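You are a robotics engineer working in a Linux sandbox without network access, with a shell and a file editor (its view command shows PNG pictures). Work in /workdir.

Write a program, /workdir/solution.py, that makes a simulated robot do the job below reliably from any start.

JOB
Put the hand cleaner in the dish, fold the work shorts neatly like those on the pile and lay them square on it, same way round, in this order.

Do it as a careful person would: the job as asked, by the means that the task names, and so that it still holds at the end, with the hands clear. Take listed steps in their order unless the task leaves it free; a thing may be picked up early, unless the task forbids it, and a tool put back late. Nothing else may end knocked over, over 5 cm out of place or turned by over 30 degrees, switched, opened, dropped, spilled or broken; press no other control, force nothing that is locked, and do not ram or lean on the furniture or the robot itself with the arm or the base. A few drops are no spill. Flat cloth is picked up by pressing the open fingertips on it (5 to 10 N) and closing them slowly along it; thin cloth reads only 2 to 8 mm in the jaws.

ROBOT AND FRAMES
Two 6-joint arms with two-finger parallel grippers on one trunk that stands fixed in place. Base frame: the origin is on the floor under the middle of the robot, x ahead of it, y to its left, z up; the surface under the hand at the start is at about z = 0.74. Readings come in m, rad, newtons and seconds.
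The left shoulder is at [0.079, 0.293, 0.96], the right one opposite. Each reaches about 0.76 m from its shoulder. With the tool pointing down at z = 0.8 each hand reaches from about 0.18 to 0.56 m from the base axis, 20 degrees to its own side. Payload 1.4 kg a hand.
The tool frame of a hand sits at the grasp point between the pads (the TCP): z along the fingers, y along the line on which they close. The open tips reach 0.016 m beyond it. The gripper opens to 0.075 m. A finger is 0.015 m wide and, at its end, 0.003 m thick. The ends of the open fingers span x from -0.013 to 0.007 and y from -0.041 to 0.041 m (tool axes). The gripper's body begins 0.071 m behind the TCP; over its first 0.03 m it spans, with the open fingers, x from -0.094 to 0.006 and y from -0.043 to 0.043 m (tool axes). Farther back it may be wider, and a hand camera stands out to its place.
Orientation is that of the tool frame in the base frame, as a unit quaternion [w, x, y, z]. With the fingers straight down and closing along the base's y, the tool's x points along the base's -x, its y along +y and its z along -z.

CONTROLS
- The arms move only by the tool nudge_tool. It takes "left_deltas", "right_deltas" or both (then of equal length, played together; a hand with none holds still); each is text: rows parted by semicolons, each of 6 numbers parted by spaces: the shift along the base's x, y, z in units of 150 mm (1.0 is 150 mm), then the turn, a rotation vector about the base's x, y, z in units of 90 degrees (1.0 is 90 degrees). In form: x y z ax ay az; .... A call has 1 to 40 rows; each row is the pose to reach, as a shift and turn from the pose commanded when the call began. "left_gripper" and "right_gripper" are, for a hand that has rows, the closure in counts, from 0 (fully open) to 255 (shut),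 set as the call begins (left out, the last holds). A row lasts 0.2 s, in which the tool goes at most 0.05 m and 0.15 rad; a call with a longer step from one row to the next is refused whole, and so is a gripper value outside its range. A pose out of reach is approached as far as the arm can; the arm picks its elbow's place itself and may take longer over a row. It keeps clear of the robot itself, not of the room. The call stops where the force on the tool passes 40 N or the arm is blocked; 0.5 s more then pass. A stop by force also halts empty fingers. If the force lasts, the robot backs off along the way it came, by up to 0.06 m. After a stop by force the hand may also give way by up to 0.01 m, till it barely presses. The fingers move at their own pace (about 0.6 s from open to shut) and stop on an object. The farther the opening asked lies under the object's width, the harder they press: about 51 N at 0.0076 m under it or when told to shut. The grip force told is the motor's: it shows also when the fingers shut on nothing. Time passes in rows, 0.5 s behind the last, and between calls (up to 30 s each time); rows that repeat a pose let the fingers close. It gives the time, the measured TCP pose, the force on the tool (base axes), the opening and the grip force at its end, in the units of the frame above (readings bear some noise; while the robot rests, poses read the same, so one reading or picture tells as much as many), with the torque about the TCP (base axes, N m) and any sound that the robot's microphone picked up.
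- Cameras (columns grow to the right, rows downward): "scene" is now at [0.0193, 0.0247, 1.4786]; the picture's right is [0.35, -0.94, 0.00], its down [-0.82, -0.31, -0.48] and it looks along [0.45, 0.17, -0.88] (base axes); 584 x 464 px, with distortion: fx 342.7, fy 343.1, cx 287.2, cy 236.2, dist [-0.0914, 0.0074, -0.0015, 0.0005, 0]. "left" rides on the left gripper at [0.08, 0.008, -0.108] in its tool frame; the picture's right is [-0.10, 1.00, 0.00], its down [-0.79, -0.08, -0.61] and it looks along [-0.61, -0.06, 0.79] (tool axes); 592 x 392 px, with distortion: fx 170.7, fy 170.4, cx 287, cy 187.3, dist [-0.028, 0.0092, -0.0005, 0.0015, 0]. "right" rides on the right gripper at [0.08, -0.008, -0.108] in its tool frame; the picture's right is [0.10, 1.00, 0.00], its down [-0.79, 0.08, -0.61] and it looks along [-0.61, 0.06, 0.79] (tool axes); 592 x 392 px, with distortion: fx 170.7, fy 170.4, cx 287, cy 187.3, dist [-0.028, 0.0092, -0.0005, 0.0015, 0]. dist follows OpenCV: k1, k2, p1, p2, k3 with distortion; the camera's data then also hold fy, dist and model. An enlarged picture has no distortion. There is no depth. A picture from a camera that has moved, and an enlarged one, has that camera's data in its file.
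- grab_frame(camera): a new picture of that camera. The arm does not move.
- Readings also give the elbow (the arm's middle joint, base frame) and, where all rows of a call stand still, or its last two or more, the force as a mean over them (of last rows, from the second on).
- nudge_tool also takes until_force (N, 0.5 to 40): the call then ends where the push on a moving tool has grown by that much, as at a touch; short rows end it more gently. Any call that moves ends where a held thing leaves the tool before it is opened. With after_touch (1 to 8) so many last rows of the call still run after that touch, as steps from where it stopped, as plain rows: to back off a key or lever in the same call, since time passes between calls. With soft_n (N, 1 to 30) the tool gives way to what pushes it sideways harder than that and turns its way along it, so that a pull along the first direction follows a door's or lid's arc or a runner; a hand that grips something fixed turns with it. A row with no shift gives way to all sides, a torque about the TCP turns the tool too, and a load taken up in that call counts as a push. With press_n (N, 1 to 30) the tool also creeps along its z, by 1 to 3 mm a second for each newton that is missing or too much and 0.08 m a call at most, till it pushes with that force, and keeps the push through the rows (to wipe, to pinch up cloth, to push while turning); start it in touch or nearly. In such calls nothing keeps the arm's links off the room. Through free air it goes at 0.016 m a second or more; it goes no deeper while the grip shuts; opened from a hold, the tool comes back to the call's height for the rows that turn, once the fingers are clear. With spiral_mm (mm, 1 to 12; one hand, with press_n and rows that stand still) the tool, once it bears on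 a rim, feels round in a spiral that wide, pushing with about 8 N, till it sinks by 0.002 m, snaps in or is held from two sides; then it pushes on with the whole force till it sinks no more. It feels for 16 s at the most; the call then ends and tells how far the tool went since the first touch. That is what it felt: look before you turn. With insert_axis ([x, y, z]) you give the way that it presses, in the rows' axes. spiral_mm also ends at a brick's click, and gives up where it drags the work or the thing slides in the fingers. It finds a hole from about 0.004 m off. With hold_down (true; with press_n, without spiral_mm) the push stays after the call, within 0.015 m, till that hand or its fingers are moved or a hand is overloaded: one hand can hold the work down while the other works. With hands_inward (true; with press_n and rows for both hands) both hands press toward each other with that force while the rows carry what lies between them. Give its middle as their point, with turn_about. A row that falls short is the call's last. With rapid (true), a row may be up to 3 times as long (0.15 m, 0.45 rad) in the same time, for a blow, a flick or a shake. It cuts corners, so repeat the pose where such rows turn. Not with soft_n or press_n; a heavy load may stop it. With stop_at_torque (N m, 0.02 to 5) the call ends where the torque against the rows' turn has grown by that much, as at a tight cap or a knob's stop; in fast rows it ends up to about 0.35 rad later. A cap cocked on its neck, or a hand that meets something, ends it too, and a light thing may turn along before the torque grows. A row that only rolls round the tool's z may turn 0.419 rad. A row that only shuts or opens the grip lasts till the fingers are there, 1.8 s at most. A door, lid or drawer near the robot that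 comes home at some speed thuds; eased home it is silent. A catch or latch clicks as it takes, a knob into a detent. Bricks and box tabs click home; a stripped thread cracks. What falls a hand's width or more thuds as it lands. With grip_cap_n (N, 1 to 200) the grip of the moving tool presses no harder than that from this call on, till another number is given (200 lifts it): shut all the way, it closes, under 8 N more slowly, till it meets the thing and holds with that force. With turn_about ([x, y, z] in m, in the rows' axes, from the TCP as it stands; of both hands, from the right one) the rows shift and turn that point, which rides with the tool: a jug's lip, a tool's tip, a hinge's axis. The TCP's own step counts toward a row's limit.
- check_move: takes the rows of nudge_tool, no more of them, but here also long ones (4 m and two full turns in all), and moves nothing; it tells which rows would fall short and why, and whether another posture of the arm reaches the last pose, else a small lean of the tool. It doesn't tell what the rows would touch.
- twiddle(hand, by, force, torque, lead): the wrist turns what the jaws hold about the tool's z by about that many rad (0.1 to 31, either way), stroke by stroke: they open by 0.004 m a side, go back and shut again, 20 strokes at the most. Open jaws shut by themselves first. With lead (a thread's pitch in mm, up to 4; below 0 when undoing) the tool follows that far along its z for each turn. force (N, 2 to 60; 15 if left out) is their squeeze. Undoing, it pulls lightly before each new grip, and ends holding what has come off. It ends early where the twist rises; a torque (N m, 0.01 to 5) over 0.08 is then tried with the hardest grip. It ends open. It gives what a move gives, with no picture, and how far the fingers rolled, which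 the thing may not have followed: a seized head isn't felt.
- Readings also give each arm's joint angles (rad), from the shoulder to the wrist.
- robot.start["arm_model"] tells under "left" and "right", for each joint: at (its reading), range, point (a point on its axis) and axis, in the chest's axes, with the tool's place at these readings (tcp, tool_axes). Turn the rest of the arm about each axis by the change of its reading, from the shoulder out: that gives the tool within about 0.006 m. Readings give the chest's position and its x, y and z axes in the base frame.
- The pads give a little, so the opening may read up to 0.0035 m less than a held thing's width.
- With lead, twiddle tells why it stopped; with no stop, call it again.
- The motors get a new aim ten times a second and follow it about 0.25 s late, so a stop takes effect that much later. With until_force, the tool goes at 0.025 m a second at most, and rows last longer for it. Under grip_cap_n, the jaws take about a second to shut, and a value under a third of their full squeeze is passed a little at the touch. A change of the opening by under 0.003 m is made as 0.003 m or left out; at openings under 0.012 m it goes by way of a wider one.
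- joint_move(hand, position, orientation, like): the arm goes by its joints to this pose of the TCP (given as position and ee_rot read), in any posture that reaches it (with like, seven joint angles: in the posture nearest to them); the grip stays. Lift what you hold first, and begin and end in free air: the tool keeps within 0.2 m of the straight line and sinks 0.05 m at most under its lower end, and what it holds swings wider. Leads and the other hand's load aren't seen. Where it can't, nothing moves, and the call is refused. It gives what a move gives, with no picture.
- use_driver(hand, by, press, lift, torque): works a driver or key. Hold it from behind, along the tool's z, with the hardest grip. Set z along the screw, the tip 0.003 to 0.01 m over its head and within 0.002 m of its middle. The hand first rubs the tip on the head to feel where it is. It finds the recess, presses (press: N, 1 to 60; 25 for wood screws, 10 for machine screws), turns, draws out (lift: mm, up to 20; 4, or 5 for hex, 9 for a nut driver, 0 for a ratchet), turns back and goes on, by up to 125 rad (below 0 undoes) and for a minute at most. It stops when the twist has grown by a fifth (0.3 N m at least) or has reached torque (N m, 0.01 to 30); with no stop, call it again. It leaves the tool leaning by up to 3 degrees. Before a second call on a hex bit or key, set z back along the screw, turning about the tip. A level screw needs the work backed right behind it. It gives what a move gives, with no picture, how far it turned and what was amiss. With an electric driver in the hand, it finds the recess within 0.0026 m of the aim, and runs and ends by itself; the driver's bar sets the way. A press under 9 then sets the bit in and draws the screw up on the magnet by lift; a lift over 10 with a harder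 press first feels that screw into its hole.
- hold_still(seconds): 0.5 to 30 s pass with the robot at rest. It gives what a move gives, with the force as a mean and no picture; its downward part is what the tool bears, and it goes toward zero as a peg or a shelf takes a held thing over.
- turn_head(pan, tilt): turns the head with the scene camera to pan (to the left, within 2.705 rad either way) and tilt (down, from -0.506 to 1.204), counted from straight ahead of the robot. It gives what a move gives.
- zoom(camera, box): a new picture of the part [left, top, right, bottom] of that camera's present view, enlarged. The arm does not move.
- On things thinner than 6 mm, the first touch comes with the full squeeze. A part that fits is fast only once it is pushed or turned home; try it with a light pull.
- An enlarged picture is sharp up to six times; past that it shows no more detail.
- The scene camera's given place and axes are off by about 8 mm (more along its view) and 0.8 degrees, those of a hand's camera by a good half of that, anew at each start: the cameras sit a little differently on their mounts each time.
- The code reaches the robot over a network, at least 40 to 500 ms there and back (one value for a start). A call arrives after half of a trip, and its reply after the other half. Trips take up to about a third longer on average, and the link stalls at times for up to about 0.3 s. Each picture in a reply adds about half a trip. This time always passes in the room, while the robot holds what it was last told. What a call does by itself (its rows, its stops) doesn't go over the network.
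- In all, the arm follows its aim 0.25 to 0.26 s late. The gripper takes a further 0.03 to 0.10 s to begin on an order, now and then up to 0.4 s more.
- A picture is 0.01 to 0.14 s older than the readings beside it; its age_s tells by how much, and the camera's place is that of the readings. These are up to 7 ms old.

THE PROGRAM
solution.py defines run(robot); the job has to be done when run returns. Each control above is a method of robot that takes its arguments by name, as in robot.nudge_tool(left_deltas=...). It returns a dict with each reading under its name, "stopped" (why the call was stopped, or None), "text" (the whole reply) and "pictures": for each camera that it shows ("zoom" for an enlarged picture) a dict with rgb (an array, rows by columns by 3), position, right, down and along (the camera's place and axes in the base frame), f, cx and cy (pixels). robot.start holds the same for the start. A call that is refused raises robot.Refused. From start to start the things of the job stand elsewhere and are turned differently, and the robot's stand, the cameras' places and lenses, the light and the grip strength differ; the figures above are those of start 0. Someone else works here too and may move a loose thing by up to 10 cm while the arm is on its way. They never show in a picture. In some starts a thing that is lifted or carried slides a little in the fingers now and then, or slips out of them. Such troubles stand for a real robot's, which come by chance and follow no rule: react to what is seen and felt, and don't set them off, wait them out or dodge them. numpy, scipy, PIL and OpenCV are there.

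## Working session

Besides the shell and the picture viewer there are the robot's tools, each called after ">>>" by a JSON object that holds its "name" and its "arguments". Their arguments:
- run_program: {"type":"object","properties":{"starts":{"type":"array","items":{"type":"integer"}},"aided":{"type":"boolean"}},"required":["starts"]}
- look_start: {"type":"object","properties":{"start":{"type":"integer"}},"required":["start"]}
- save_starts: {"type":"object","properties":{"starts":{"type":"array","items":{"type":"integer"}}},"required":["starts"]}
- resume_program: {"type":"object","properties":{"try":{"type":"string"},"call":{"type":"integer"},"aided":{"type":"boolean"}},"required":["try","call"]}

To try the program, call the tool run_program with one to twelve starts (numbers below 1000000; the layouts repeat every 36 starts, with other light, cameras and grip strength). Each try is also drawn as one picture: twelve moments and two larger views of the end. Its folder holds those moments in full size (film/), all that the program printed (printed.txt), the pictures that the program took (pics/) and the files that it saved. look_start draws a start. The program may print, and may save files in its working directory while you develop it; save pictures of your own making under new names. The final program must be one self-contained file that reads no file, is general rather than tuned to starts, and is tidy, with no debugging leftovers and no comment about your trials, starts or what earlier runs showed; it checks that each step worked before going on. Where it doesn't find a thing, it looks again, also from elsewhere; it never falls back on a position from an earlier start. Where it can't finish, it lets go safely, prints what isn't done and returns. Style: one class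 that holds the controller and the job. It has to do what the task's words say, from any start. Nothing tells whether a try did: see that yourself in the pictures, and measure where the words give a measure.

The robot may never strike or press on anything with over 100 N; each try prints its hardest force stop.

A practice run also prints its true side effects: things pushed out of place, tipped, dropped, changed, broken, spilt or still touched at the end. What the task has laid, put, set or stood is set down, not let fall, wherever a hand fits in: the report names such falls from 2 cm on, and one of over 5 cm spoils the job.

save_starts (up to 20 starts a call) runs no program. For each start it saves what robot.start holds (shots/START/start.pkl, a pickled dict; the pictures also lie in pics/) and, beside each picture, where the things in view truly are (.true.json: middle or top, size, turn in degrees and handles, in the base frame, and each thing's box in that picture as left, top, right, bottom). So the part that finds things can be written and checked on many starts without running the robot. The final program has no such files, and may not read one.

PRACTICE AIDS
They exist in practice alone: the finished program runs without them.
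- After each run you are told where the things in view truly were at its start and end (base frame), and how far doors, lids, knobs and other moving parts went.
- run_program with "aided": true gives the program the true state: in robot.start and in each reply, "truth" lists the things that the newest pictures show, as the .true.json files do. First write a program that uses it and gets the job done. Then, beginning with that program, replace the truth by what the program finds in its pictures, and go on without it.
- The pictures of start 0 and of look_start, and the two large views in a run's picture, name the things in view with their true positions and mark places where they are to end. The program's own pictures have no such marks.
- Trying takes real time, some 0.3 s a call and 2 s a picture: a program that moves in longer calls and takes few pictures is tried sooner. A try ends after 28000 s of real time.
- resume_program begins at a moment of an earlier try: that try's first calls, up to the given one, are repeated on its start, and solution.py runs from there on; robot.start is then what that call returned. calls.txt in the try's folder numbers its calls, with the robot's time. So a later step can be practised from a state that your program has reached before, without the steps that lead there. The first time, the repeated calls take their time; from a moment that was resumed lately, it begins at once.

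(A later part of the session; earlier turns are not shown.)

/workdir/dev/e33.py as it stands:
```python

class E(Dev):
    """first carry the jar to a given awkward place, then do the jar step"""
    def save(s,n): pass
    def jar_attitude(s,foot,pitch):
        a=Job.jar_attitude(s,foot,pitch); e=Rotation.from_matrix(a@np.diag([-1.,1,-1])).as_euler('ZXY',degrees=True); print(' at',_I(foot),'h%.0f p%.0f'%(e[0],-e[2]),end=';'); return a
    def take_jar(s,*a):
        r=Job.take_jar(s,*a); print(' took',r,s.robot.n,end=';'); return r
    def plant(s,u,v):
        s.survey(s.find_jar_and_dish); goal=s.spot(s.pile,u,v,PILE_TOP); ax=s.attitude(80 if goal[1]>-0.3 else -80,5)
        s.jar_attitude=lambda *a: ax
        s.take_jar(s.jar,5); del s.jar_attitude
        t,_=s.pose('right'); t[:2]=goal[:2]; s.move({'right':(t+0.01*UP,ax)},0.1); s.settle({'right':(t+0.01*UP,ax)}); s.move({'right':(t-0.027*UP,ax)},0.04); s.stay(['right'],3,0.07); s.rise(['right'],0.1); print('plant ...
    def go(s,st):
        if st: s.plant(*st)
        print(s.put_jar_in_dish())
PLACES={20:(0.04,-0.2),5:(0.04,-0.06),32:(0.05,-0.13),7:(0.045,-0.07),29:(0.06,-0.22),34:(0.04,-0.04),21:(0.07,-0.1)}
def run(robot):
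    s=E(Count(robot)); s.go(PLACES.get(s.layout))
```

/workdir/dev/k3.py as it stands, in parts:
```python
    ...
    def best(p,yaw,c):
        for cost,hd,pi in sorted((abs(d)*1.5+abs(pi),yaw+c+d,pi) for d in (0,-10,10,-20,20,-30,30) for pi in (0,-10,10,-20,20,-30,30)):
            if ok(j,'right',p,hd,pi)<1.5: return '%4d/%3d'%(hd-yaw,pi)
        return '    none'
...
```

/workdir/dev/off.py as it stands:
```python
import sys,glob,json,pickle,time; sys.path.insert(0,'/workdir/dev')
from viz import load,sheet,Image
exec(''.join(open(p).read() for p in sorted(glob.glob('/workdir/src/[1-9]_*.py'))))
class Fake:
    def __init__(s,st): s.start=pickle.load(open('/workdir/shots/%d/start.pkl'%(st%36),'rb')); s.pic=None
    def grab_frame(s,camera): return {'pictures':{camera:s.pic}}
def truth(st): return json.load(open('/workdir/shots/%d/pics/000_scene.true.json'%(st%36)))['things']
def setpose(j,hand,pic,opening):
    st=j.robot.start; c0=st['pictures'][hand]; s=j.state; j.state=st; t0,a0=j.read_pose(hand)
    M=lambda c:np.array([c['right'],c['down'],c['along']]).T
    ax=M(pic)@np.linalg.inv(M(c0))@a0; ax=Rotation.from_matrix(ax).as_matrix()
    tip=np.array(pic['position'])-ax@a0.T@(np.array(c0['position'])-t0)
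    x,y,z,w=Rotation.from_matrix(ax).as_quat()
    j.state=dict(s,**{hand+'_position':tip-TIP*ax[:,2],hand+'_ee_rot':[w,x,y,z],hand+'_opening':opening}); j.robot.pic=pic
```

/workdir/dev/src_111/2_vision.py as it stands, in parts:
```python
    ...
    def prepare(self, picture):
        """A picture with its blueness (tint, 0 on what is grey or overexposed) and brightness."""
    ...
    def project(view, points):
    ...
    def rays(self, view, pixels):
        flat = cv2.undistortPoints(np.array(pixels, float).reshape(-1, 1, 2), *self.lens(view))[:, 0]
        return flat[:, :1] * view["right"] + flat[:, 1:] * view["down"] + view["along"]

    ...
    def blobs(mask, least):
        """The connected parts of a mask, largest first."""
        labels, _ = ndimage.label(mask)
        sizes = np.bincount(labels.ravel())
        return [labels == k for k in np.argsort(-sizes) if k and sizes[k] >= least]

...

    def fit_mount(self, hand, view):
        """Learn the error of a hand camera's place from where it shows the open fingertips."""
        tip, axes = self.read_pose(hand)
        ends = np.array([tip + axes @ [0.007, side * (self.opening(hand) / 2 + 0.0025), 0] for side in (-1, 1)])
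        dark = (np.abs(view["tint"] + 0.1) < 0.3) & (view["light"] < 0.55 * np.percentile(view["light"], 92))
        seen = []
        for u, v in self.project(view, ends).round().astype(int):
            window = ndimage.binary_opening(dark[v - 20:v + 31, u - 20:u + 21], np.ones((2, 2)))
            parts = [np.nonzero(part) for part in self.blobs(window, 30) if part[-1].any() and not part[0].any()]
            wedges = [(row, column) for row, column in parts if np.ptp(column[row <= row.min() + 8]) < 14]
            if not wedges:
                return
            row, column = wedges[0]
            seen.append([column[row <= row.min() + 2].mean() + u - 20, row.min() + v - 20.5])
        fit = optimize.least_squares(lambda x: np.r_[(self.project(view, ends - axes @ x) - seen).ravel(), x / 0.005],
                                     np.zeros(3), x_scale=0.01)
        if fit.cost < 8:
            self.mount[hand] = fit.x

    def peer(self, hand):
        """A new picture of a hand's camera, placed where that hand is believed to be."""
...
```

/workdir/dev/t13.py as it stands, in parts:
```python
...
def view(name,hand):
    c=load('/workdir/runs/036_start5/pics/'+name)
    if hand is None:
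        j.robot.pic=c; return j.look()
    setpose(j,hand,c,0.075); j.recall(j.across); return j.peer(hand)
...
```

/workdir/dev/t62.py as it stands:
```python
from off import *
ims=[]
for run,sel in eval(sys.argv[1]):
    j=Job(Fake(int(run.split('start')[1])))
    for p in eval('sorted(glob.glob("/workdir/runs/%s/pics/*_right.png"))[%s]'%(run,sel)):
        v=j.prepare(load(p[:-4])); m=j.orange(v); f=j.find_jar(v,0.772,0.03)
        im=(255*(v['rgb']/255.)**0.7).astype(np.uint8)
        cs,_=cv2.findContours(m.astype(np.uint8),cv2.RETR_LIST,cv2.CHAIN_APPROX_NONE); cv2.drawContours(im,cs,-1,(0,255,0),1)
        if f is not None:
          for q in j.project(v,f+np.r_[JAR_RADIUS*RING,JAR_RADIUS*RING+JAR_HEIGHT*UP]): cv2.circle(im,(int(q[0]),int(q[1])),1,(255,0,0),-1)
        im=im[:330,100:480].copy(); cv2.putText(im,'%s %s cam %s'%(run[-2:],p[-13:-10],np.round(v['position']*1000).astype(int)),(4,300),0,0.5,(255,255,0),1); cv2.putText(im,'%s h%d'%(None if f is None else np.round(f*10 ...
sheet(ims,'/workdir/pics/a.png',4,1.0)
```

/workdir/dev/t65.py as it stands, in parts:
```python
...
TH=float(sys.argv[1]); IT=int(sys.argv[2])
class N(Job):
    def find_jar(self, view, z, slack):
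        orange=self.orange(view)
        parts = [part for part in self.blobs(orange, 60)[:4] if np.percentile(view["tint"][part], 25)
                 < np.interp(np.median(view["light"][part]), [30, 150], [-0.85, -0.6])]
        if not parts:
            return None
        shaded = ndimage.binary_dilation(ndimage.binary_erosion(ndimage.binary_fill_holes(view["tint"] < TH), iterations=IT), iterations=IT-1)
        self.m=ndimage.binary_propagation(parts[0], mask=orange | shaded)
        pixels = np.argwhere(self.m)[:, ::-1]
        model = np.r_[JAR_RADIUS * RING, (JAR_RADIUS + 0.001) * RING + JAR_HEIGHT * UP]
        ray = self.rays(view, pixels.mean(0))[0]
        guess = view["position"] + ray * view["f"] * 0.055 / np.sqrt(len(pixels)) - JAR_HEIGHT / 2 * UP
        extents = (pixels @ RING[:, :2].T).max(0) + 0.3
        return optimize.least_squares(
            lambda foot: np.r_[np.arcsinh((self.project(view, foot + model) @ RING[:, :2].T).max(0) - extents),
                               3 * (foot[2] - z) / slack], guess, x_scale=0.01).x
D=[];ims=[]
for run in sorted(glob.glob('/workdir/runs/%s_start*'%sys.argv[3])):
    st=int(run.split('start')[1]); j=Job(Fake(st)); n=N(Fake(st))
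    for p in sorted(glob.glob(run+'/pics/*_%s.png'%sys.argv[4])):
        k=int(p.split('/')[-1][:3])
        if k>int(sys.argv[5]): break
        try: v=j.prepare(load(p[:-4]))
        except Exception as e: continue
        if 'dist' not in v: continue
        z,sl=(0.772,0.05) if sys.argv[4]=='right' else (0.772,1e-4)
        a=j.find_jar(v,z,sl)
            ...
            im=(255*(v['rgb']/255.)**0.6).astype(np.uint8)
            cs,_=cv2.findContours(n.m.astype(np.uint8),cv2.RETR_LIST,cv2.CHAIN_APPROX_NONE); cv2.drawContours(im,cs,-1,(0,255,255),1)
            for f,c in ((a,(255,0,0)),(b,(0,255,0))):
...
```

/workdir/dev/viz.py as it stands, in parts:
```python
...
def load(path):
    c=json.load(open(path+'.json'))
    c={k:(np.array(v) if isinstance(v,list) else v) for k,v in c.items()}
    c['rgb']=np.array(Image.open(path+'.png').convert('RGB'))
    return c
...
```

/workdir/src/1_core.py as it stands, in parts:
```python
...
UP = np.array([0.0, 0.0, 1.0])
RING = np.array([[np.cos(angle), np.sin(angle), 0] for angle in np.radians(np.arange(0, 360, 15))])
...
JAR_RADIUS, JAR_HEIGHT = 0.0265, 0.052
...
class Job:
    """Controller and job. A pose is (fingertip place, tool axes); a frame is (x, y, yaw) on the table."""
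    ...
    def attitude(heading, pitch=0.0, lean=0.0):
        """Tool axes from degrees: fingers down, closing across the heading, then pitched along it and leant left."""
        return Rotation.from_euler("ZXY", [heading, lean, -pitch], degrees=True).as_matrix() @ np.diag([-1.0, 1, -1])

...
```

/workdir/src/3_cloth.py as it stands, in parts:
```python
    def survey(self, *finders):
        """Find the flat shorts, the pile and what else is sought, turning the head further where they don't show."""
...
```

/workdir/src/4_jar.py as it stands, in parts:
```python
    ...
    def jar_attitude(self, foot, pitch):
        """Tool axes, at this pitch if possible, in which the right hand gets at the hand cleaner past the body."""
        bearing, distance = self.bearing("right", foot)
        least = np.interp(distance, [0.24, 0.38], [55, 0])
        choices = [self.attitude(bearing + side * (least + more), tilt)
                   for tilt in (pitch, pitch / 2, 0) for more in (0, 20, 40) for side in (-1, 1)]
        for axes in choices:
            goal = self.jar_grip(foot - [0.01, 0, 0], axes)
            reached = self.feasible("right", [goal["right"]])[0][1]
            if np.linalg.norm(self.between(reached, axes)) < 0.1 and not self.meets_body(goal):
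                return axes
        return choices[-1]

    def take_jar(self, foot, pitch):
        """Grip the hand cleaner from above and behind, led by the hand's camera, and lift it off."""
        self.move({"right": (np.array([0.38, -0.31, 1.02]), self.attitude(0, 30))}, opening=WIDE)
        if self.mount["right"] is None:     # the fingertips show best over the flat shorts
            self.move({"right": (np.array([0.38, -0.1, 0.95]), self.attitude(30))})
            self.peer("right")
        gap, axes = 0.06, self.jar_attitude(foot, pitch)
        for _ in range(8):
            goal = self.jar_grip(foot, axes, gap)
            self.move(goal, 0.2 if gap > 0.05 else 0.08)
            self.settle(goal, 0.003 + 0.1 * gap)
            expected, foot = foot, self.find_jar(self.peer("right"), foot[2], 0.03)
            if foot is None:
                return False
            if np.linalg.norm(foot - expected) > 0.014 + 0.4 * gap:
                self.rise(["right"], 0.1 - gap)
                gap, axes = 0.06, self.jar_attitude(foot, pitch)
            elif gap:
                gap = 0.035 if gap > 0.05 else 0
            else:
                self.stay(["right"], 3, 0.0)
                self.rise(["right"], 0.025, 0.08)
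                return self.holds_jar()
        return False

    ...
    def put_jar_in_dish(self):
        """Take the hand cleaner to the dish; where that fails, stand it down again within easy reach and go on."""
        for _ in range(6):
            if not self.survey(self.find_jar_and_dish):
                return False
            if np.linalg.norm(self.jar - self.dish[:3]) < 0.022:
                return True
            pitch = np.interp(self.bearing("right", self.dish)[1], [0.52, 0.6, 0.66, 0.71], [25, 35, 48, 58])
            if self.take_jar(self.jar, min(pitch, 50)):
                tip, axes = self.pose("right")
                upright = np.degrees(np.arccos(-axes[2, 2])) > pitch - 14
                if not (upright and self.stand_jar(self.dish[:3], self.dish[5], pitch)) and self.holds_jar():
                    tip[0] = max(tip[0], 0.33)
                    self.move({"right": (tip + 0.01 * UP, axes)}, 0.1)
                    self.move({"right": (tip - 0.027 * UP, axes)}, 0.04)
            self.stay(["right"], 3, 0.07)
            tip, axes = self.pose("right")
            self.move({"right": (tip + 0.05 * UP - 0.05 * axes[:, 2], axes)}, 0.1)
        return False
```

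View /workdir/pics/a.png

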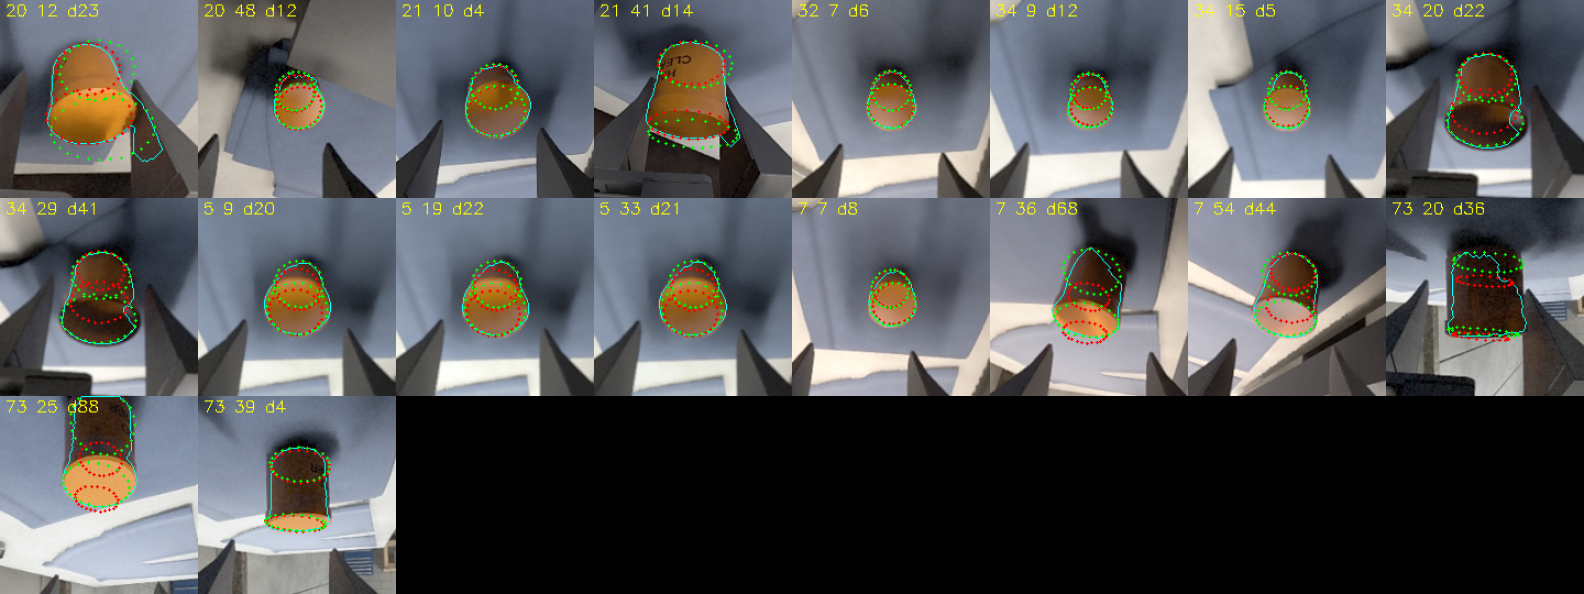

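```bash
cd /workdir; python - <<'EOF'
p='src/2_vision.py'; s=open(p).read()
a=s.index('    def find_jar(self, view'); b=s.index('    def fit_mount(')
s=s[:a]+'''    def find_jar(self, view, z, slack):
        """The foot of the hand cleaner, from its orange outline; its height is z, give or take slack.

        The outline is tried with and without the duller orange around it, which may be shade or a reflection.
        """
        orange = self.orange(view)
        parts = [part for part in self.blobs(orange, 60)[:4] if np.percentile(view["tint"][part], 25)
                 < np.interp(np.median(view["light"][part]), [30, 150], [-0.85, -0.6])]
        if not parts:
            return None
        dull = ndimage.binary_erosion(ndimage.binary_opening(view["tint"] < -0.28, iterations=3))
        model = np.r_[JAR_RADIUS * RING, (JAR_RADIUS + 0.001) * RING + JAR_HEIGHT * UP]

        def fit(mask):
            pixels = np.argwhere(mask)[:, ::-1]
            ray = self.rays(view, pixels.mean(0))[0]
            guess = view["position"] + ray * view["f"] * 0.055 / np.sqrt(len(pixels)) - JAR_HEIGHT / 2 * UP
            extents = (pixels @ RING[:, :2].T).max(0) + 0.3
            return optimize.least_squares(
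                lambda foot: np.r_[np.arcsinh((self.project(view, foot + model) @ RING[:, :2].T).max(0) - extents),
                                   3 * (foot[2] - z) / slack], guess, x_scale=0.01)

        plain, grown = fit(parts[0]), fit(ndimage.binary_propagation(parts[0], mask=orange | dull))
        return (grown if grown.cost < plain.cost else plain).x

'''+s[b:]
open(p,'w').write(s)
EOF
cd dev; python - <<'EOF'
s=open('t65.py').read()
a=s.index('class N(Job):'); b=s.index('D=[];ims=[]')
old=open('src_111/2_vision.py').read(); o=old[old.index('    def find_jar(self, view'):old.index('    def fit_mount(')]
s=s[:a]+'class O(Job):\n'+o+s[b:]
s=s.replace("j=Job(Fake(st)); n=N(Fake(st))","j=O(Fake(st)); n=Job(Fake(st))").replace("cs,_=cv2.findContours(n.m.astype(np.uint8),cv2.RETR_LIST,cv2.CHAIN_APPROX_NONE); cv2.drawContours(im,cs,-1,(0,255,255),1)","pass")
open('t66.py','w').write(s)
EOF
python t66.py 0 0 '1[01][67]' scene 45 0.003; python t66.py 0 0 '1[01][67]' right 45 0.003; python t66.py 0 0 '118' right 130 0.005
```

```text
144 [0. 0. 0.] [0.         0.         0.         0.         0.26198528] 0
164 [0. 0. 0.] [2.18416469e-06 4.44494419e-01 1.07147161e+00 1.82386608e+00
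 3.84511534e+00] 3
116 [ 0.          0.00988669 -1.25925669] [ 1.34990459  4.77334847 22.13059737 49.98152379 98.98521327] 21
```

View /workdir/pics/a.png

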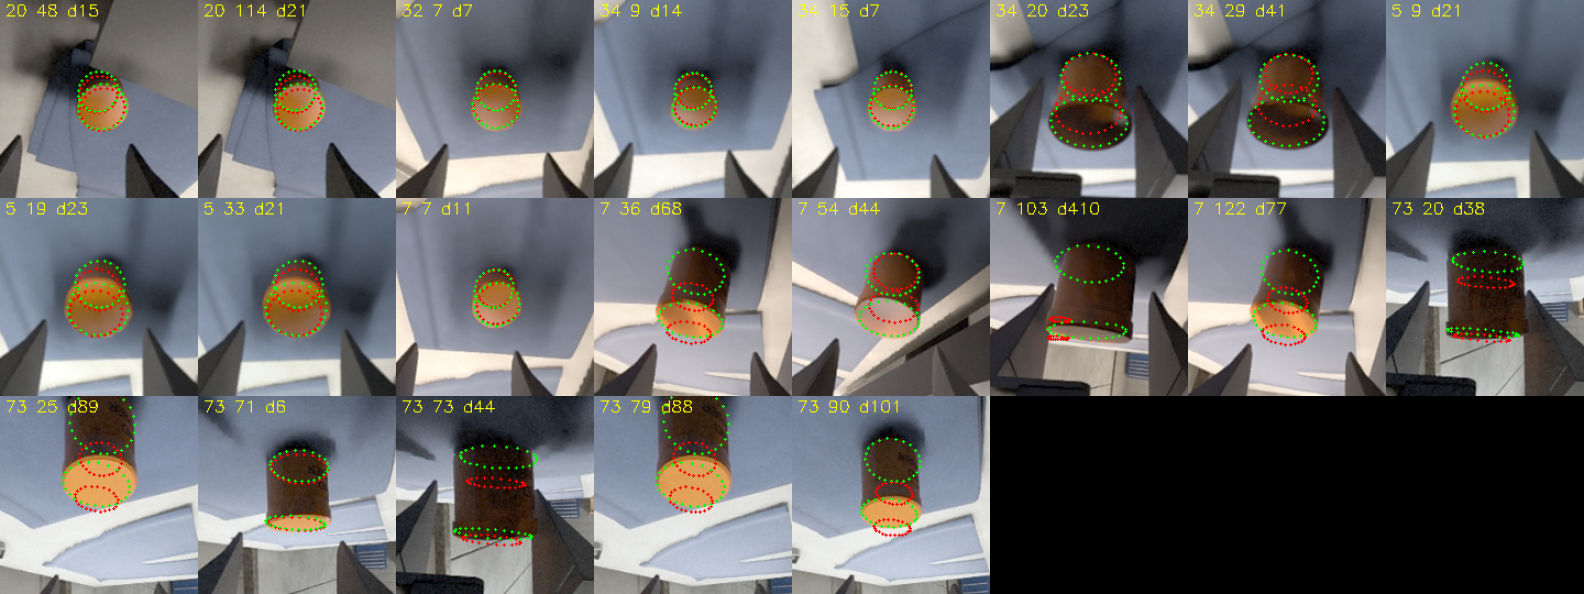

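```bash
cd /workdir; python - <<'EOF'
p='src/4_jar.py'; s=open(p).read()
def rep(a,b):
    global s
    assert s.count(a)==1,a
    s=s.replace(a,b)
rep('''for tilt in (pitch, pitch / 2, 0) for more in (0, 20, 40) for side in (-1, 1)]''','''for tilt in (pitch, pitch / 2, 0, -25) for side in (-1, 1) for more in (0, 20, 40)]''')
rep('''        return choices[-1]
''','''        return self.attitude(0, -25)
''')
rep('''            expected, foot = foot, self.find_jar(self.peer("right"), foot[2], 0.03)
            if foot is None:
                return False
''','''            seen = self.find_jar(self.peer("right"), foot[2], 0.03)
            if seen is None and gap:        # with no gap, the hand's own shadow may hide it
                return False
            expected, foot = foot, foot if seen is None else seen
''')
rep('''np.degrees(np.arccos(-axes[2, 2])) > pitch - 14''','''np.degrees(np.arcsin(-axes[2, 0])) > pitch - 14''')
rep('''        for _ in range(6):
            if not self.survey(self.find_jar_and_dish):
                return False
            if np.linalg.norm(self.jar - self.dish[:3]) < 0.022:
                return True
''','''        tries = 6
        while self.survey(self.find_jar_and_dish):
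            if np.linalg.norm(self.jar - self.dish[:3]) < 0.022:
                return True
            if not tries:
                break
            tries -= 1
''')
s=s.rstrip('\n')+'\n'
open(p,'w').write(s)
EOF
tail -c 200 src/2_vision.py | cat -A | tail -4; head -c 200 src/3_cloth.py | cat -A | head -4;  tail -c 100 src/4_jar.py | cat -A | tail -3; head -c 100 src/5_run.py | cat -A | head -3; dev/build.sh e33
```

```text
        self.shift[hand] = self.shift[hand] + x[3:]$
        self.skew[hand] = self.read_pose(hand)[1].T @ self.turn(x[:3]) @ axes$
        return True$
$
$
    def survey(self, *finders):$
        """Find the flat shorts, the pile and what else is sought, turning the head further where they don't show."""$
        self.park()$
        self.move({"right": (tip + 0.05 * UP - 0.05 * axes[:, 2], axes)}, 0.1)$
        return False$
$
    # --------------------------------------------------------------------- job$
$
built
```

>>> {"name": "run_program", "arguments": {"starts": [73,20,5,32,7,29,34,21], "aided": true}}

```text
start 73: the program ran to its end; ended at 46 s after 32 calls; force stops 0; side effects: none; picture: runs/119_start73/film.png
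truly, at the start (base frame, m): hand cleaner middle [0.359, -0.243, 0.798], turned -92.0 degrees; dish top [0.721, -0.102, 0.744], turned -60.0 degrees; blue work shorts middle [0.468, 0.29, 0.743], its own corners (two of the hem, then the upper outer ends) [[0.214, 0.594, 0.746], [0.247, -0.039, 0.746], [0.72, 0.104, 0.747], [0.699, 0.497, 0.751]], the middle of its top edge [0.71, 0.303, 0.742], 100% lying open; folded blue shorts middle [0.362, -0.287, 0.764], turned -90.0 degrees; folded blue shorts middle [0.342, -0.288, 0.748], turned -93.0 degrees
truly, at the end (base frame, m): hand cleaner middle [0.717, -0.107, 0.77], turned -57.0 degrees; dish top [0.721, -0.102, 0.744], turned -60.0 degrees; blue work shorts middle [0.468, 0.29, 0.743], its own corners (two of the hem, then the upper outer ends) [[0.214, 0.594, 0.746], [0.247, -0.039, 0.746], [0.72, 0.104, 0.747], [0.699, 0.497, 0.751]], the middle of its top edge [0.71, 0.303, 0.742], 100% lying open; folded blue shorts middle [0.362, -0.287, 0.764], turned -90.0 degrees
 at 361 -252 772 h-21 p50; took True 14;layout 1 jar True;True

start 20: the program ran to its end; ended at 182 s after 202 calls; force stops 0; side effects: none; picture: runs/119_start20/film.png
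truly, at the start (base frame, m): hand cleaner middle [0.306, -0.284, 0.798], turned -89.0 degrees; dish top [0.612, -0.126, 0.744], turned -100.0 degrees; blue work shorts middle [0.418, 0.24, 0.743], its own corners (two of the hem, then the upper outer ends) [[0.164, 0.544, 0.746], [0.197, -0.089, 0.746], [0.67, 0.054, 0.747], [0.649, 0.447, 0.751]], the middle of its top edge [0.66, 0.252, 0.742], 100% lying open; folded blue shorts middle [0.311, -0.328, 0.764], turned -88.0 degrees; folded blue shorts middle [0.291, -0.331, 0.748], turned -91.0 degrees; dish middle [0.612, -0.126, 0.75], turned -100.0 degrees
truly, at the end (base frame, m): hand cleaner middle [0.609, -0.134, 0.77], turned -25.0 degrees; dish top [0.612, -0.126, 0.744], turned -100.0 degrees; blue work shorts middle [0.418, 0.24, 0.743], its own corners (two of the hem, then the upper outer ends) [[0.164, 0.544, 0.746], [0.197, -0.089, 0.746], [0.67, 0.054, 0.747], [0.649, 0.447, 0.751]], the middle of its top edge [0.66, 0.252, 0.742], 100% lying open
 took True 21; !24 rB; !25 rB; !26 rB; !27 rB;planted 207 -380 772
 at 204 -409 772 h18 p-0; at 272 -375 733 h35 p32; at 211 -376 761 h28 p-0; at 267 -367 735 h37 p32; at 238 -337 727 h43 p-0; took False 105; at 204 -410 772 h18 p-0; at 295 -373 728 h-70 p32; at 197 -398 777 h19 p-25; took True 167; at 341 -407 772 h-52 p32; took True 184;layout 20 jar True;True

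start 5: the program ran to its end; ended at 367 s after 451 calls; force stops 0; side effects: none; picture: runs/119_start5/film.png
truly, at the start (base frame, m): hand cleaner middle [0.306, -0.27, 0.798], turned -90.0 degrees; dish top [0.568, -0.177, 0.744], turned -89.0 degrees; blue work shorts middle [0.46, 0.252, 0.743], its own corners (two of the hem, then the upper outer ends) [[0.182, 0.534, 0.747], [0.267, -0.095, 0.746], [0.726, 0.088, 0.747], [0.673, 0.477, 0.751]], the middle of its top edge [0.7, 0.284, 0.742], 100% lying open; folded blue shorts middle [0.31, -0.314, 0.764], turned -89.0 degrees; folded blue shorts middle [0.29, -0.317, 0.748], turned -92.0 degrees; dish middle [0.568, -0.177, 0.75], turned -89.0 degrees
truly, at the end (base frame, m): hand cleaner middle [0.222, -0.221, 0.798], turned -91.0 degrees; dish top [0.568, -0.177, 0.744], turned -89.0 degrees; blue work shorts middle [0.46, 0.252, 0.743], its own corners (two of the hem, then the upper outer ends) [[0.182, 0.534, 0.747], [0.267, -0.095, 0.746], [0.726, 0.088, 0.747], [0.673, 0.477, 0.751]], the middle of its top edge [0.7, 0.284, 0.742], 100% lying open; folded blue shorts middle [0.31, -0.314, 0.764], turned -89.0 degrees
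 233 -216 772 h-29 p14; at 275 -248 744 h-61 p27; at 219 -217 767 h-27 p14; at 280 -246 741 h-61 p27; at 219 -216 766 h-27 p14; took False 65; at 233 -216 772 h-29 p13; at 279 -249 742 h-62 p27; at 219 -216 767 h-27 p13; at 278 -244 743 h-61 p27; at 219 -216 766 h-27 p13; took False 115; at 233 -216 772 h-29 p14; at 270 -245 745 h-60 p27; at 219 -217 765 h123 p27; !147 rB; !148 rB; !149 rB; !150 rB; !151 rB; !152 rB; !153 rB; !154 rB; !155 rB; !156 rB; !157 rB; !158 rB; !160 rB; !161 rB; !162 rB; !163 rB; !164 rB; !165 rB; !166 rB; !167 rB; !168 rB; !169 rB; !170 rB; !171 rB; !173 rB; !174 rB; !175 rB; !176 rB; !177 rB; !178 rB; !179 rB; !180 rB; !181 rB; !182 rB; !183 rB; !184 rB; took False 187; !189 rB; !190 rB; !191 rB; !192 rB; !193 rB; !194 rB; at 233 -216 772 h-29 p13; at 268 -241 747 h-79 p27; at 216 -218 766 h103 p27; !224 rB; !225 rB; !226 rB; !227 rB; !228 rB; !229 rB; !230 rB; !231 rB; !232 rB; !233 rB; !234 rB; !235 rB; !237 rB; !238 rB; !239 rB; !240 rB; !241 rB; !242 rB; !243 rB; !244 rB; !245 rB; !246 rB; !247 rB; !248 rB; !250 rB; !251 rB; !252 rB; !253 rB; !254 rB; !255 rB; !256 rB; !257 rB; !258 rB; !259 rB; !260 rB; !261 rB; !264 rB; !265 rB; took False 265; !267 rB; !268 rB; !269 rB; !270 rB; !271 rB; !272 rB; !273 rB; !274 rB; !275 rB; !276 rB; !277 rB; !278 rB; !279 rB; !280 rB; !281 rB; !282 rB; !283 rB; !284 rB; !285 rB; !286 rB; !287 rB; !288 rB; !289 rB; !290 rB; !291 rB; !292 rB; !293 rB; !294 rB; !295 rB; !296 rB; !297 rB; !298 rB; !299 rB; !300 rB; !301 rB; !302 rB; !303 rB; !304 rB; !305 rB; !306 rB; !307 rB; !308 rB; !311 rB; !312 rB; !313 rB; !314 rB; !315 rB; !316 rB; at 232 -217 772 h-0 p-25; !329 rB; !330 rB; !331 rB; !332 rB; !333 rB; !334 rB; !335 rB; !336 rB; !337 rB; !338 rB; !339 rB; !340 rB; !342 rB; !343 rB; !344 rB; !345 rB; !346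 rB; !347 rB; !348 rB; !349 rB; !350 rB; !351 rB; !352 rB; !353 rB; !355 rB; !356 rB; !357 rB; !358 rB; !359 rB; !360 rB; !361 rB; !362 rB; !363 rB; !364 rB; !365 rB; !366 rB; took False 369; !371 rB; !372 rB; !373 rB; !374 rB; !375 rB; !376 rB; at 233 -216 772 h-29 p14; at 276 -245 745 h-61 p27; at 219 -216 766 h123 p27; !406 rB; !407 rB; !408 rB; !409 rB; !410 rB; !411 rB; !412 rB; !414 rB; !415 rB; !416 rB; !417 rB; !418 rB; !419 rB; !420 rB; !421 rB; !422 rB; !423 rB; !424 rB; !425 rB; !427 rB; !428 rB; !429 rB; !430 rB; !431 rB; !432 rB; !433 rB; !434 rB; !435 rB; !436 rB; !437 rB; !438 rB; took False 441; !443 rB; !444 rB; !445 rB; !446 rB; !447 rB; !448 rB;layout 5 jar False;False

start 32: the program ran to its end; ended at 88 s after 75 calls; force stops 0; side effects: none; picture: runs/119_start32/film.png
truly, at the start (base frame, m): hand cleaner middle [0.308, -0.231, 0.798], turned -90.0 degrees; dish top [0.552, -0.072, 0.744], turned -53.0 degrees; blue work shorts middle [0.418, 0.29, 0.743], its own corners (two of the hem, then the upper outer ends) [[0.164, 0.594, 0.746], [0.197, -0.039, 0.746], [0.67, 0.104, 0.747], [0.649, 0.497, 0.751]], the middle of its top edge [0.66, 0.302, 0.742], 100% lying open; folded blue shorts middle [0.312, -0.275, 0.764], turned -89.0 degrees; folded blue shorts middle [0.293, -0.278, 0.748], turned -92.0 degrees; dish middle [0.552, -0.072, 0.75], turned -53.0 degrees
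truly, at the end (base frame, m): hand cleaner middle [0.557, -0.071, 0.77], turned -38.0 degrees; dish top [0.552, -0.072, 0.744], turned -53.0 degrees; blue work shorts middle [0.418, 0.29, 0.743], its own corners (two of the hem, then the upper outer ends) [[0.164, 0.594, 0.746], [0.197, -0.039, 0.746], [0.67, 0.104, 0.747], [0.649, 0.497, 0.751]], the middle of its top edge [0.66, 0.302, 0.742], 100% lying open
 took True 12;planted 223 -245 772
 at 222 -242 772 h-35 p-0; took True 42; at 335 -245 772 h-28 p28; took True 59;layout 32 jar True;True

start 7: the program ran to its end; ended at 67 s after 54 calls; force stops 0; side effects: none; picture: runs/119_start7/film.png
truly, at the start (base frame, m): hand cleaner middle [0.321, -0.297, 0.798], turned -94.0 degrees; dish top [0.625, -0.252, 0.744], turned -127.0 degrees; blue work shorts middle [0.418, 0.19, 0.743], its own corners (two of the hem, then the upper outer ends) [[0.164, 0.494, 0.746], [0.197, -0.139, 0.746], [0.67, 0.004, 0.747], [0.649, 0.397, 0.751]], the middle of its top edge [0.66, 0.202, 0.742], 100% lying open; folded blue shorts middle [0.322, -0.341, 0.764], turned -93.0 degrees; folded blue shorts middle [0.302, -0.339, 0.748], turned -95.0 degrees; dish middle [0.625, -0.252, 0.75], turned -127.0 degrees
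truly, at the end (base frame, m): hand cleaner middle [0.631, -0.25, 0.77], turned -5.0 degrees; dish top [0.622, -0.25, 0.744], turned -128.0 degrees; blue work shorts middle [0.418, 0.19, 0.743], its own corners (two of the hem, then the upper outer ends) [[0.164, 0.494, 0.746], [0.197, -0.139, 0.746], [0.67, 0.004, 0.747], [0.649, 0.397, 0.751]], the middle of its top edge [0.66, 0.202, 0.742], 100% lying open
 took True 13;planted 246 -246 772
 at 263 -239 772 h-78 p33; took True 36;layout 7 jar True;True

start 29: the program ran to its end; ended at 97 s after 77 calls; force stops 0; side effects: none; picture: runs/119_start29/film.png
truly, at the start (base frame, m): hand cleaner middle [0.314, -0.305, 0.798], turned -86.0 degrees; dish top [0.666, -0.213, 0.744], turned -82.0 degrees; blue work shorts middle [0.418, 0.19, 0.743], its own corners (two of the hem, then the upper outer ends) [[0.164, 0.494, 0.746], [0.197, -0.139, 0.746], [0.67, 0.004, 0.747], [0.649, 0.397, 0.751]], the middle of its top edge [0.66, 0.202, 0.742], 100% lying open; folded blue shorts middle [0.321, -0.348, 0.764], turned -84.0 degrees; folded blue shorts middle [0.303, -0.349, 0.748], turned -87.0 degrees; dish middle [0.666, -0.213, 0.75], turned -82.0 degrees
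truly, at the end (base frame, m): hand cleaner middle [0.666, -0.215, 0.77], turned -16.0 degrees; dish top [0.666, -0.213, 0.744], turned -82.0 degrees; blue work shorts middle [0.418, 0.19, 0.743], its own corners (two of the hem, then the upper outer ends) [[0.164, 0.494, 0.746], [0.197, -0.139, 0.746], [0.67, 0.004, 0.747], [0.649, 0.397, 0.751]], the middle of its top edge [0.66, 0.202, 0.742], 100% lying open
 took True 12;planted 236 -415 772
 at 229 -425 772 h19 p18; took True 40; at 322 -418 772 h-61 p36; took True 58;layout 29 jar True;True

start 34: the program ran to its end; ended at 73 s after 50 calls; force stops 0; side effects: none; picture: runs/119_start34/film.png
truly, at the start (base frame, m): hand cleaner middle [0.321, -0.247, 0.798], turned -91.0 degrees; dish top [0.647, -0.164, 0.744], turned -91.0 degrees; blue work shorts middle [0.443, 0.31, 0.743], its own corners (two of the hem, then the upper outer ends) [[0.159, 0.586, 0.747], [0.258, -0.041, 0.746], [0.713, 0.151, 0.747], [0.651, 0.539, 0.751]], the middle of its top edge [0.682, 0.347, 0.742], 100% lying open; folded blue shorts middle [0.324, -0.291, 0.764], turned -90.0 degrees; folded blue shorts middle [0.305, -0.293, 0.748], turned -93.0 degrees
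truly, at the end (base frame, m): hand cleaner middle [0.645, -0.166, 0.77], turned -165.0 degrees; dish top [0.647, -0.164, 0.744], turned -91.0 degrees; blue work shorts middle [0.443, 0.31, 0.743], its own corners (two of the hem, then the upper outer ends) [[0.159, 0.586, 0.747], [0.258, -0.041, 0.746], [0.713, 0.151, 0.747], [0.651, 0.539, 0.751]], the middle of its top edge [0.682, 0.347, 0.742], 100% lying open
 took True 14;planted 239 -174 772
 at 249 -179 772 h88 p39; took True 36;layout 34 jar True;True

start 21: the program ran to its end; ended at 76 s after 49 calls; force stops 0; side effects: none; picture: runs/119_start21/film.png
truly, at the start (base frame, m): hand cleaner middle [0.312, -0.282, 0.798], turned -88.0 degrees; dish top [0.544, -0.154, 0.744], turned -107.0 degrees; blue work shorts middle [0.418, 0.19, 0.743], its own corners (two of the hem, then the upper outer ends) [[0.164, 0.494, 0.746], [0.197, -0.139, 0.746], [0.67, 0.004, 0.747], [0.649, 0.397, 0.751]], the middle of its top edge [0.66, 0.202, 0.742], 100% lying open; folded blue shorts middle [0.318, -0.326, 0.764], turned -87.0 degrees; folded blue shorts middle [0.299, -0.328, 0.748], turned -90.0 degrees; dish middle [0.544, -0.154, 0.75], turned -107.0 degrees
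truly, at the end (base frame, m): hand cleaner middle [0.545, -0.156, 0.77], turned -22.0 degrees; dish top [0.544, -0.154, 0.744], turned -107.0 degrees; blue work shorts middle [0.418, 0.19, 0.743], its own corners (two of the hem, then the upper outer ends) [[0.164, 0.494, 0.746], [0.197, -0.139, 0.746], [0.67, 0.004, 0.747], [0.649, 0.397, 0.751]], the middle of its top edge [0.66, 0.202, 0.742], 100% lying open; folded blue shorts middle [0.318, -0.326, 0.764], turned -87.0 degrees; folded blue shorts middle [0.299, -0.328, 0.748], turned -90.0 degrees
 took True 12;planted 255 -271 772
 at 267 -287 772 h-51 p25; took True 33;layout 21 jar True;True
```

```bash
cd /workdir/dev; ls ../runs/119_start5/pics | grep right.png | head -30 | tr '\n' ' '; python t62.py "[('119_start5','4:12'),('119_start20','4:12')]"
```

```text
000_right.png 007_right.png 009_right.png 011_right.png 035_right.png 037_right.png 039_right.png 045_right.png 054_right.png 057_right.png 059_right.png 065_right.png 090_right.png 092_right.png 094_right.png 100_right.png 110_right.png 112_right.png 114_right.png 120_right.png 145_right.png 147_right.png 149_right.png 155_right.png 177_right.png 191_right.png 206_right.png 231_right.png 233_right.png 235_right.png 
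```

View /workdir/pics/a.png

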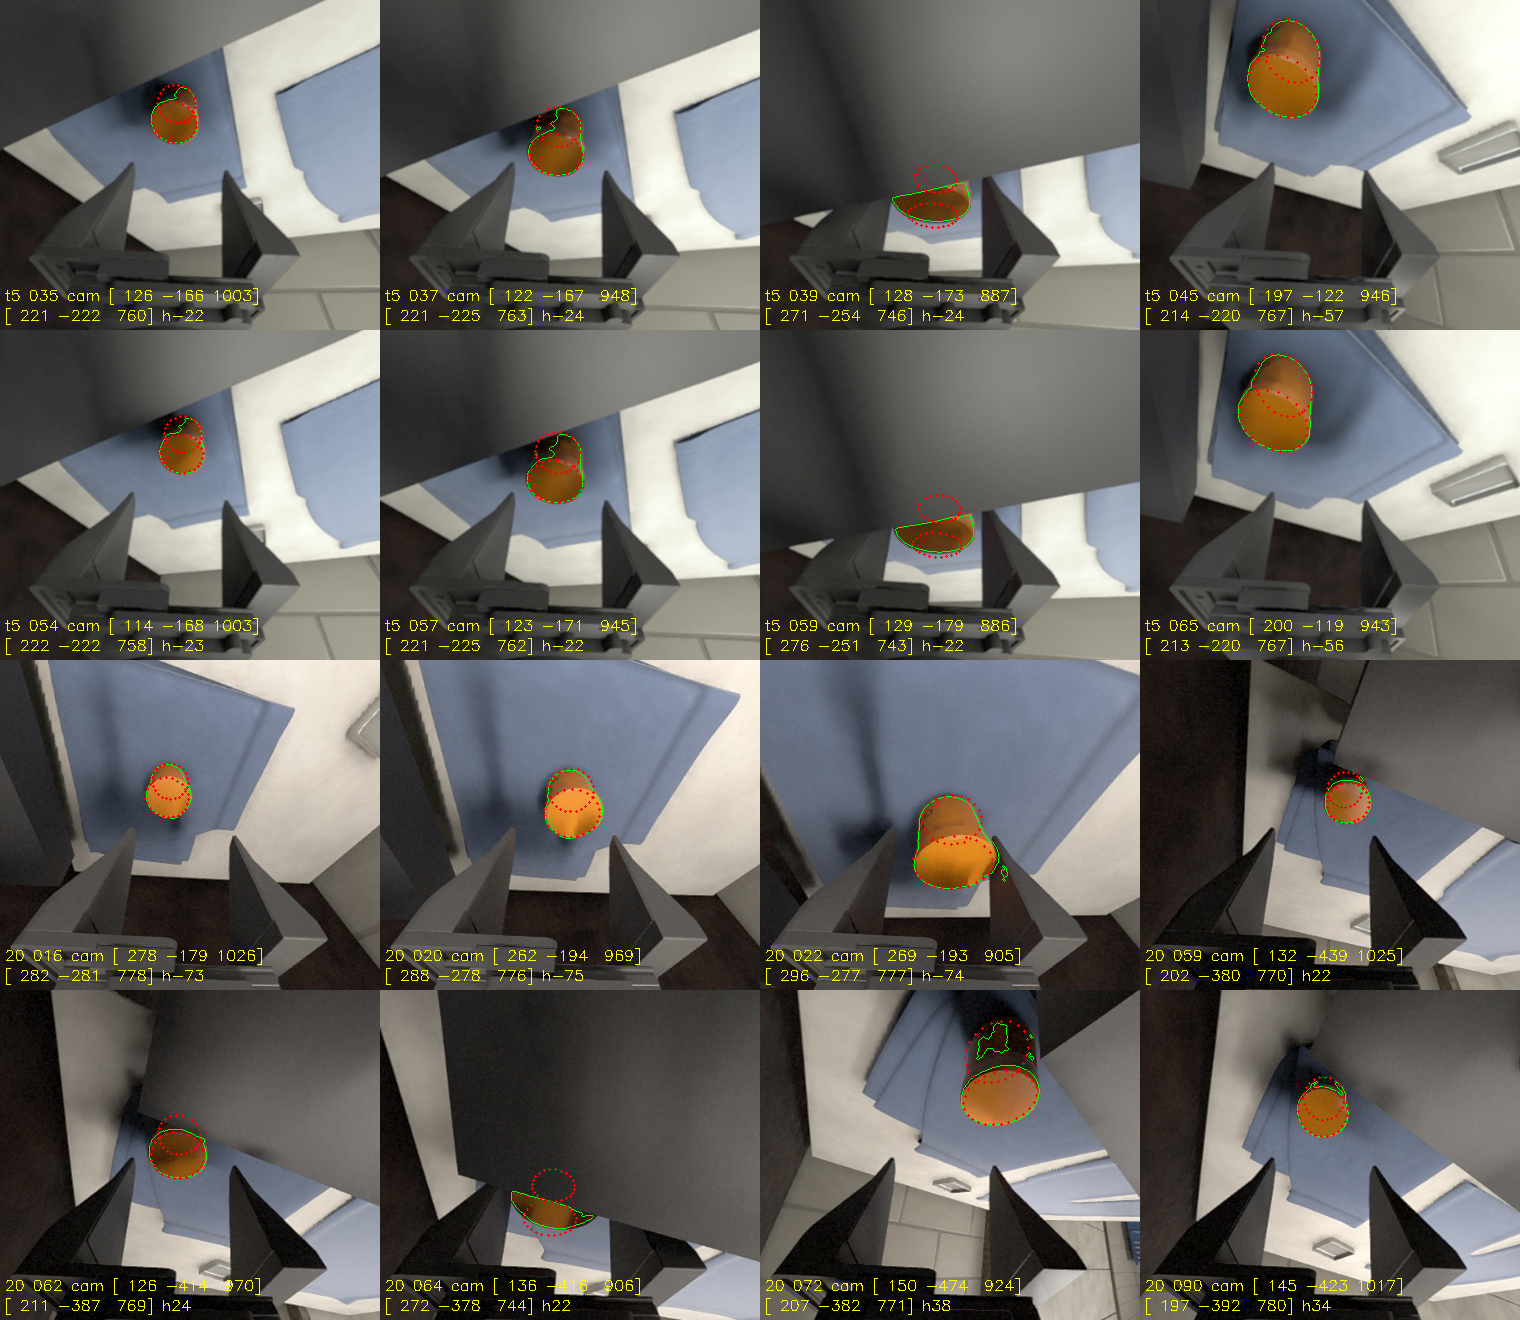

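```bash
cd /workdir/dev; cat > t67.py <<'EOF'
from off import *
import scipy.optimize as so
C=[]
orig=optimize.least_squares
def ls(*a,**k):
    r=orig(*a,**k); C.append(r); return r
def costs(pat,cam,lim):
    out=[]
    for run in sorted(glob.glob('/workdir/runs/%s'%pat)):
        st=int(run.split('start')[1]); j=Job(Fake(st))
        for p in sorted(glob.glob(run+'/pics/*_%s.png'%cam)):
            k=int(p.split('/')[-1][:3])
            if k>lim or k==0: continue
            v=j.prepare(load(p[:-4]))
            optimize.least_squares=ls; C.clear()
            a=j.find_jar(v,0.772,0.05 if cam=='right' else 1e-4); optimize.least_squares=orig
            if a is not None: out.append((round(min(c.cost for c in C),1),st,k))
    return sorted(out)
for pat,cam,lim in (('1[01][67]_*','right',30),('119_*','right',70),('1[01][67]_*','scene',30)):
    o=costs(pat,cam,lim); print(len(o),np.percentile([c[0] for c in o],[50,80,90,95]),o[-16:])
EOF
python t67.py
```

```text
117 [ 6.1  11.   14.72 18.32] [(np.float64(13.2), 77, 15), (np.float64(13.6), 59, 16), (np.float64(13.9), 77, 20), (np.float64(14.2), 68, 26), (np.float64(15.5), 70, 21), (np.float64(15.6), 62, 19), (np.float64(15.8), 62, 14), (np.float64(16.2), 75, 16), (np.float64(17.2), 63, 16), (np.float64(18.1), 60, 26), (np.float64(19.2), 61, 16), (np.float64(19.7), 71, 25), (np.float64(22.0), 79, 24), (np.float64(24.0), 69, 14), (np.float64(28.8), 79, 14), (np.float64(47.3), 78, 8)]
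68 [ 8.65  16.92  26.49  62.435] [(np.float64(15.4), 7, 43), (np.float64(16.8), 7, 39), (np.float64(17.0), 21, 11), (np.float64(17.6), 7, 12), (np.float64(17.9), 73, 27), (np.float64(21.0), 5, 11), (np.float64(21.7), 20, 22), (np.float64(24.9), 32, 46), (np.float64(26.1), 29, 69), (np.float64(27.4), 20, 62), (np.float64(48.9), 20, 13), (np.float64(59.9), 29, 65), (np.float64(63.8), 34, 7), (np.float64(78.5), 5, 39), (np.float64(80.9), 5, 59), (np.float64(99.4), 20, 64)]
61 [ 6.5  8.3  9.3 10.3] [(np.float64(8.3), 16, 4), (np.float64(8.3), 16, 17), (np.float64(8.3), 47, 3), (np.float64(8.3), 61, 3), (np.float64(8.4), 45, 17), (np.float64(8.4), 45, 27), (np.float64(8.5), 16, 27), (np.float64(8.8), 58, 3), (np.float64(9.1), 76, 3), (np.float64(9.3), 45, 4), (np.float64(9.3), 77, 3), (np.float64(10.0), 70, 4), (np.float64(10.3), 61, 24), (np.float64(10.3), 66, 3), (np.float64(10.7), 77, 30), (np.float64(14.4), 66, 30)]
```

```bash
cd /workdir; python - <<'EOF'
def rep(p,a,b):
    s=open(p).read(); assert s.count(a)==1,a
    open(p,'w').write(s.replace(a,b))
p='src/2_vision.py'
rep(p,'def find_jar(self, view, z, slack):','def find_jar(self, view, z, slack, misfit=np.inf):')
rep(p,'''        plain, grown = fit(parts[0]), fit(ndimage.binary_propagation(parts[0], mask=orange | dull))
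        return (grown if grown.cost < plain.cost else plain).x
''','''        best = min(fit(parts[0]), fit(ndimage.binary_propagation(parts[0], mask=orange | dull)), key=lambda f: f.cost)
        return best.x if best.cost < misfit else None
''')
p='src/4_jar.py'
rep(p,'''            seen = self.find_jar(self.peer("right"), foot[2], 0.03)
            if seen is None and gap:        # with no gap, the hand's own shadow may hide it
''','''            seen = self.find_jar(self.peer("right"), foot[2], 0.03, np.inf if gap else 55)
            if seen is None and gap:        # with no gap, the robot or its shadow may hide it
''')
s=open('src/3_cloth.py').read(); open('src/3_cloth.py','w').write(s.lstrip('\n'))
EOF
cat src/*.py | awk 'length>120' ; cat src/*.py | grep -n -B2 -A0 '^    def survey\|- job$'; sed -i 's/^PLACES=.*/PLACES={20:(0.04,-0.2),5:(0.04,-0.06),32:(0.04,-0.1),7:(0.03,-0.15),29:(0.05,-0.16),34:(0.03,-0.1),21:(0.04,-0.05),22:(0.04,-0.12)}/' dev/e33.py; dev/build.sh e33
```

```text
556-        return True
557-
558:    def survey(self, *finders):
--
1025-        return False
1026-
1027:    # --------------------------------------------------------------------- job
built
```

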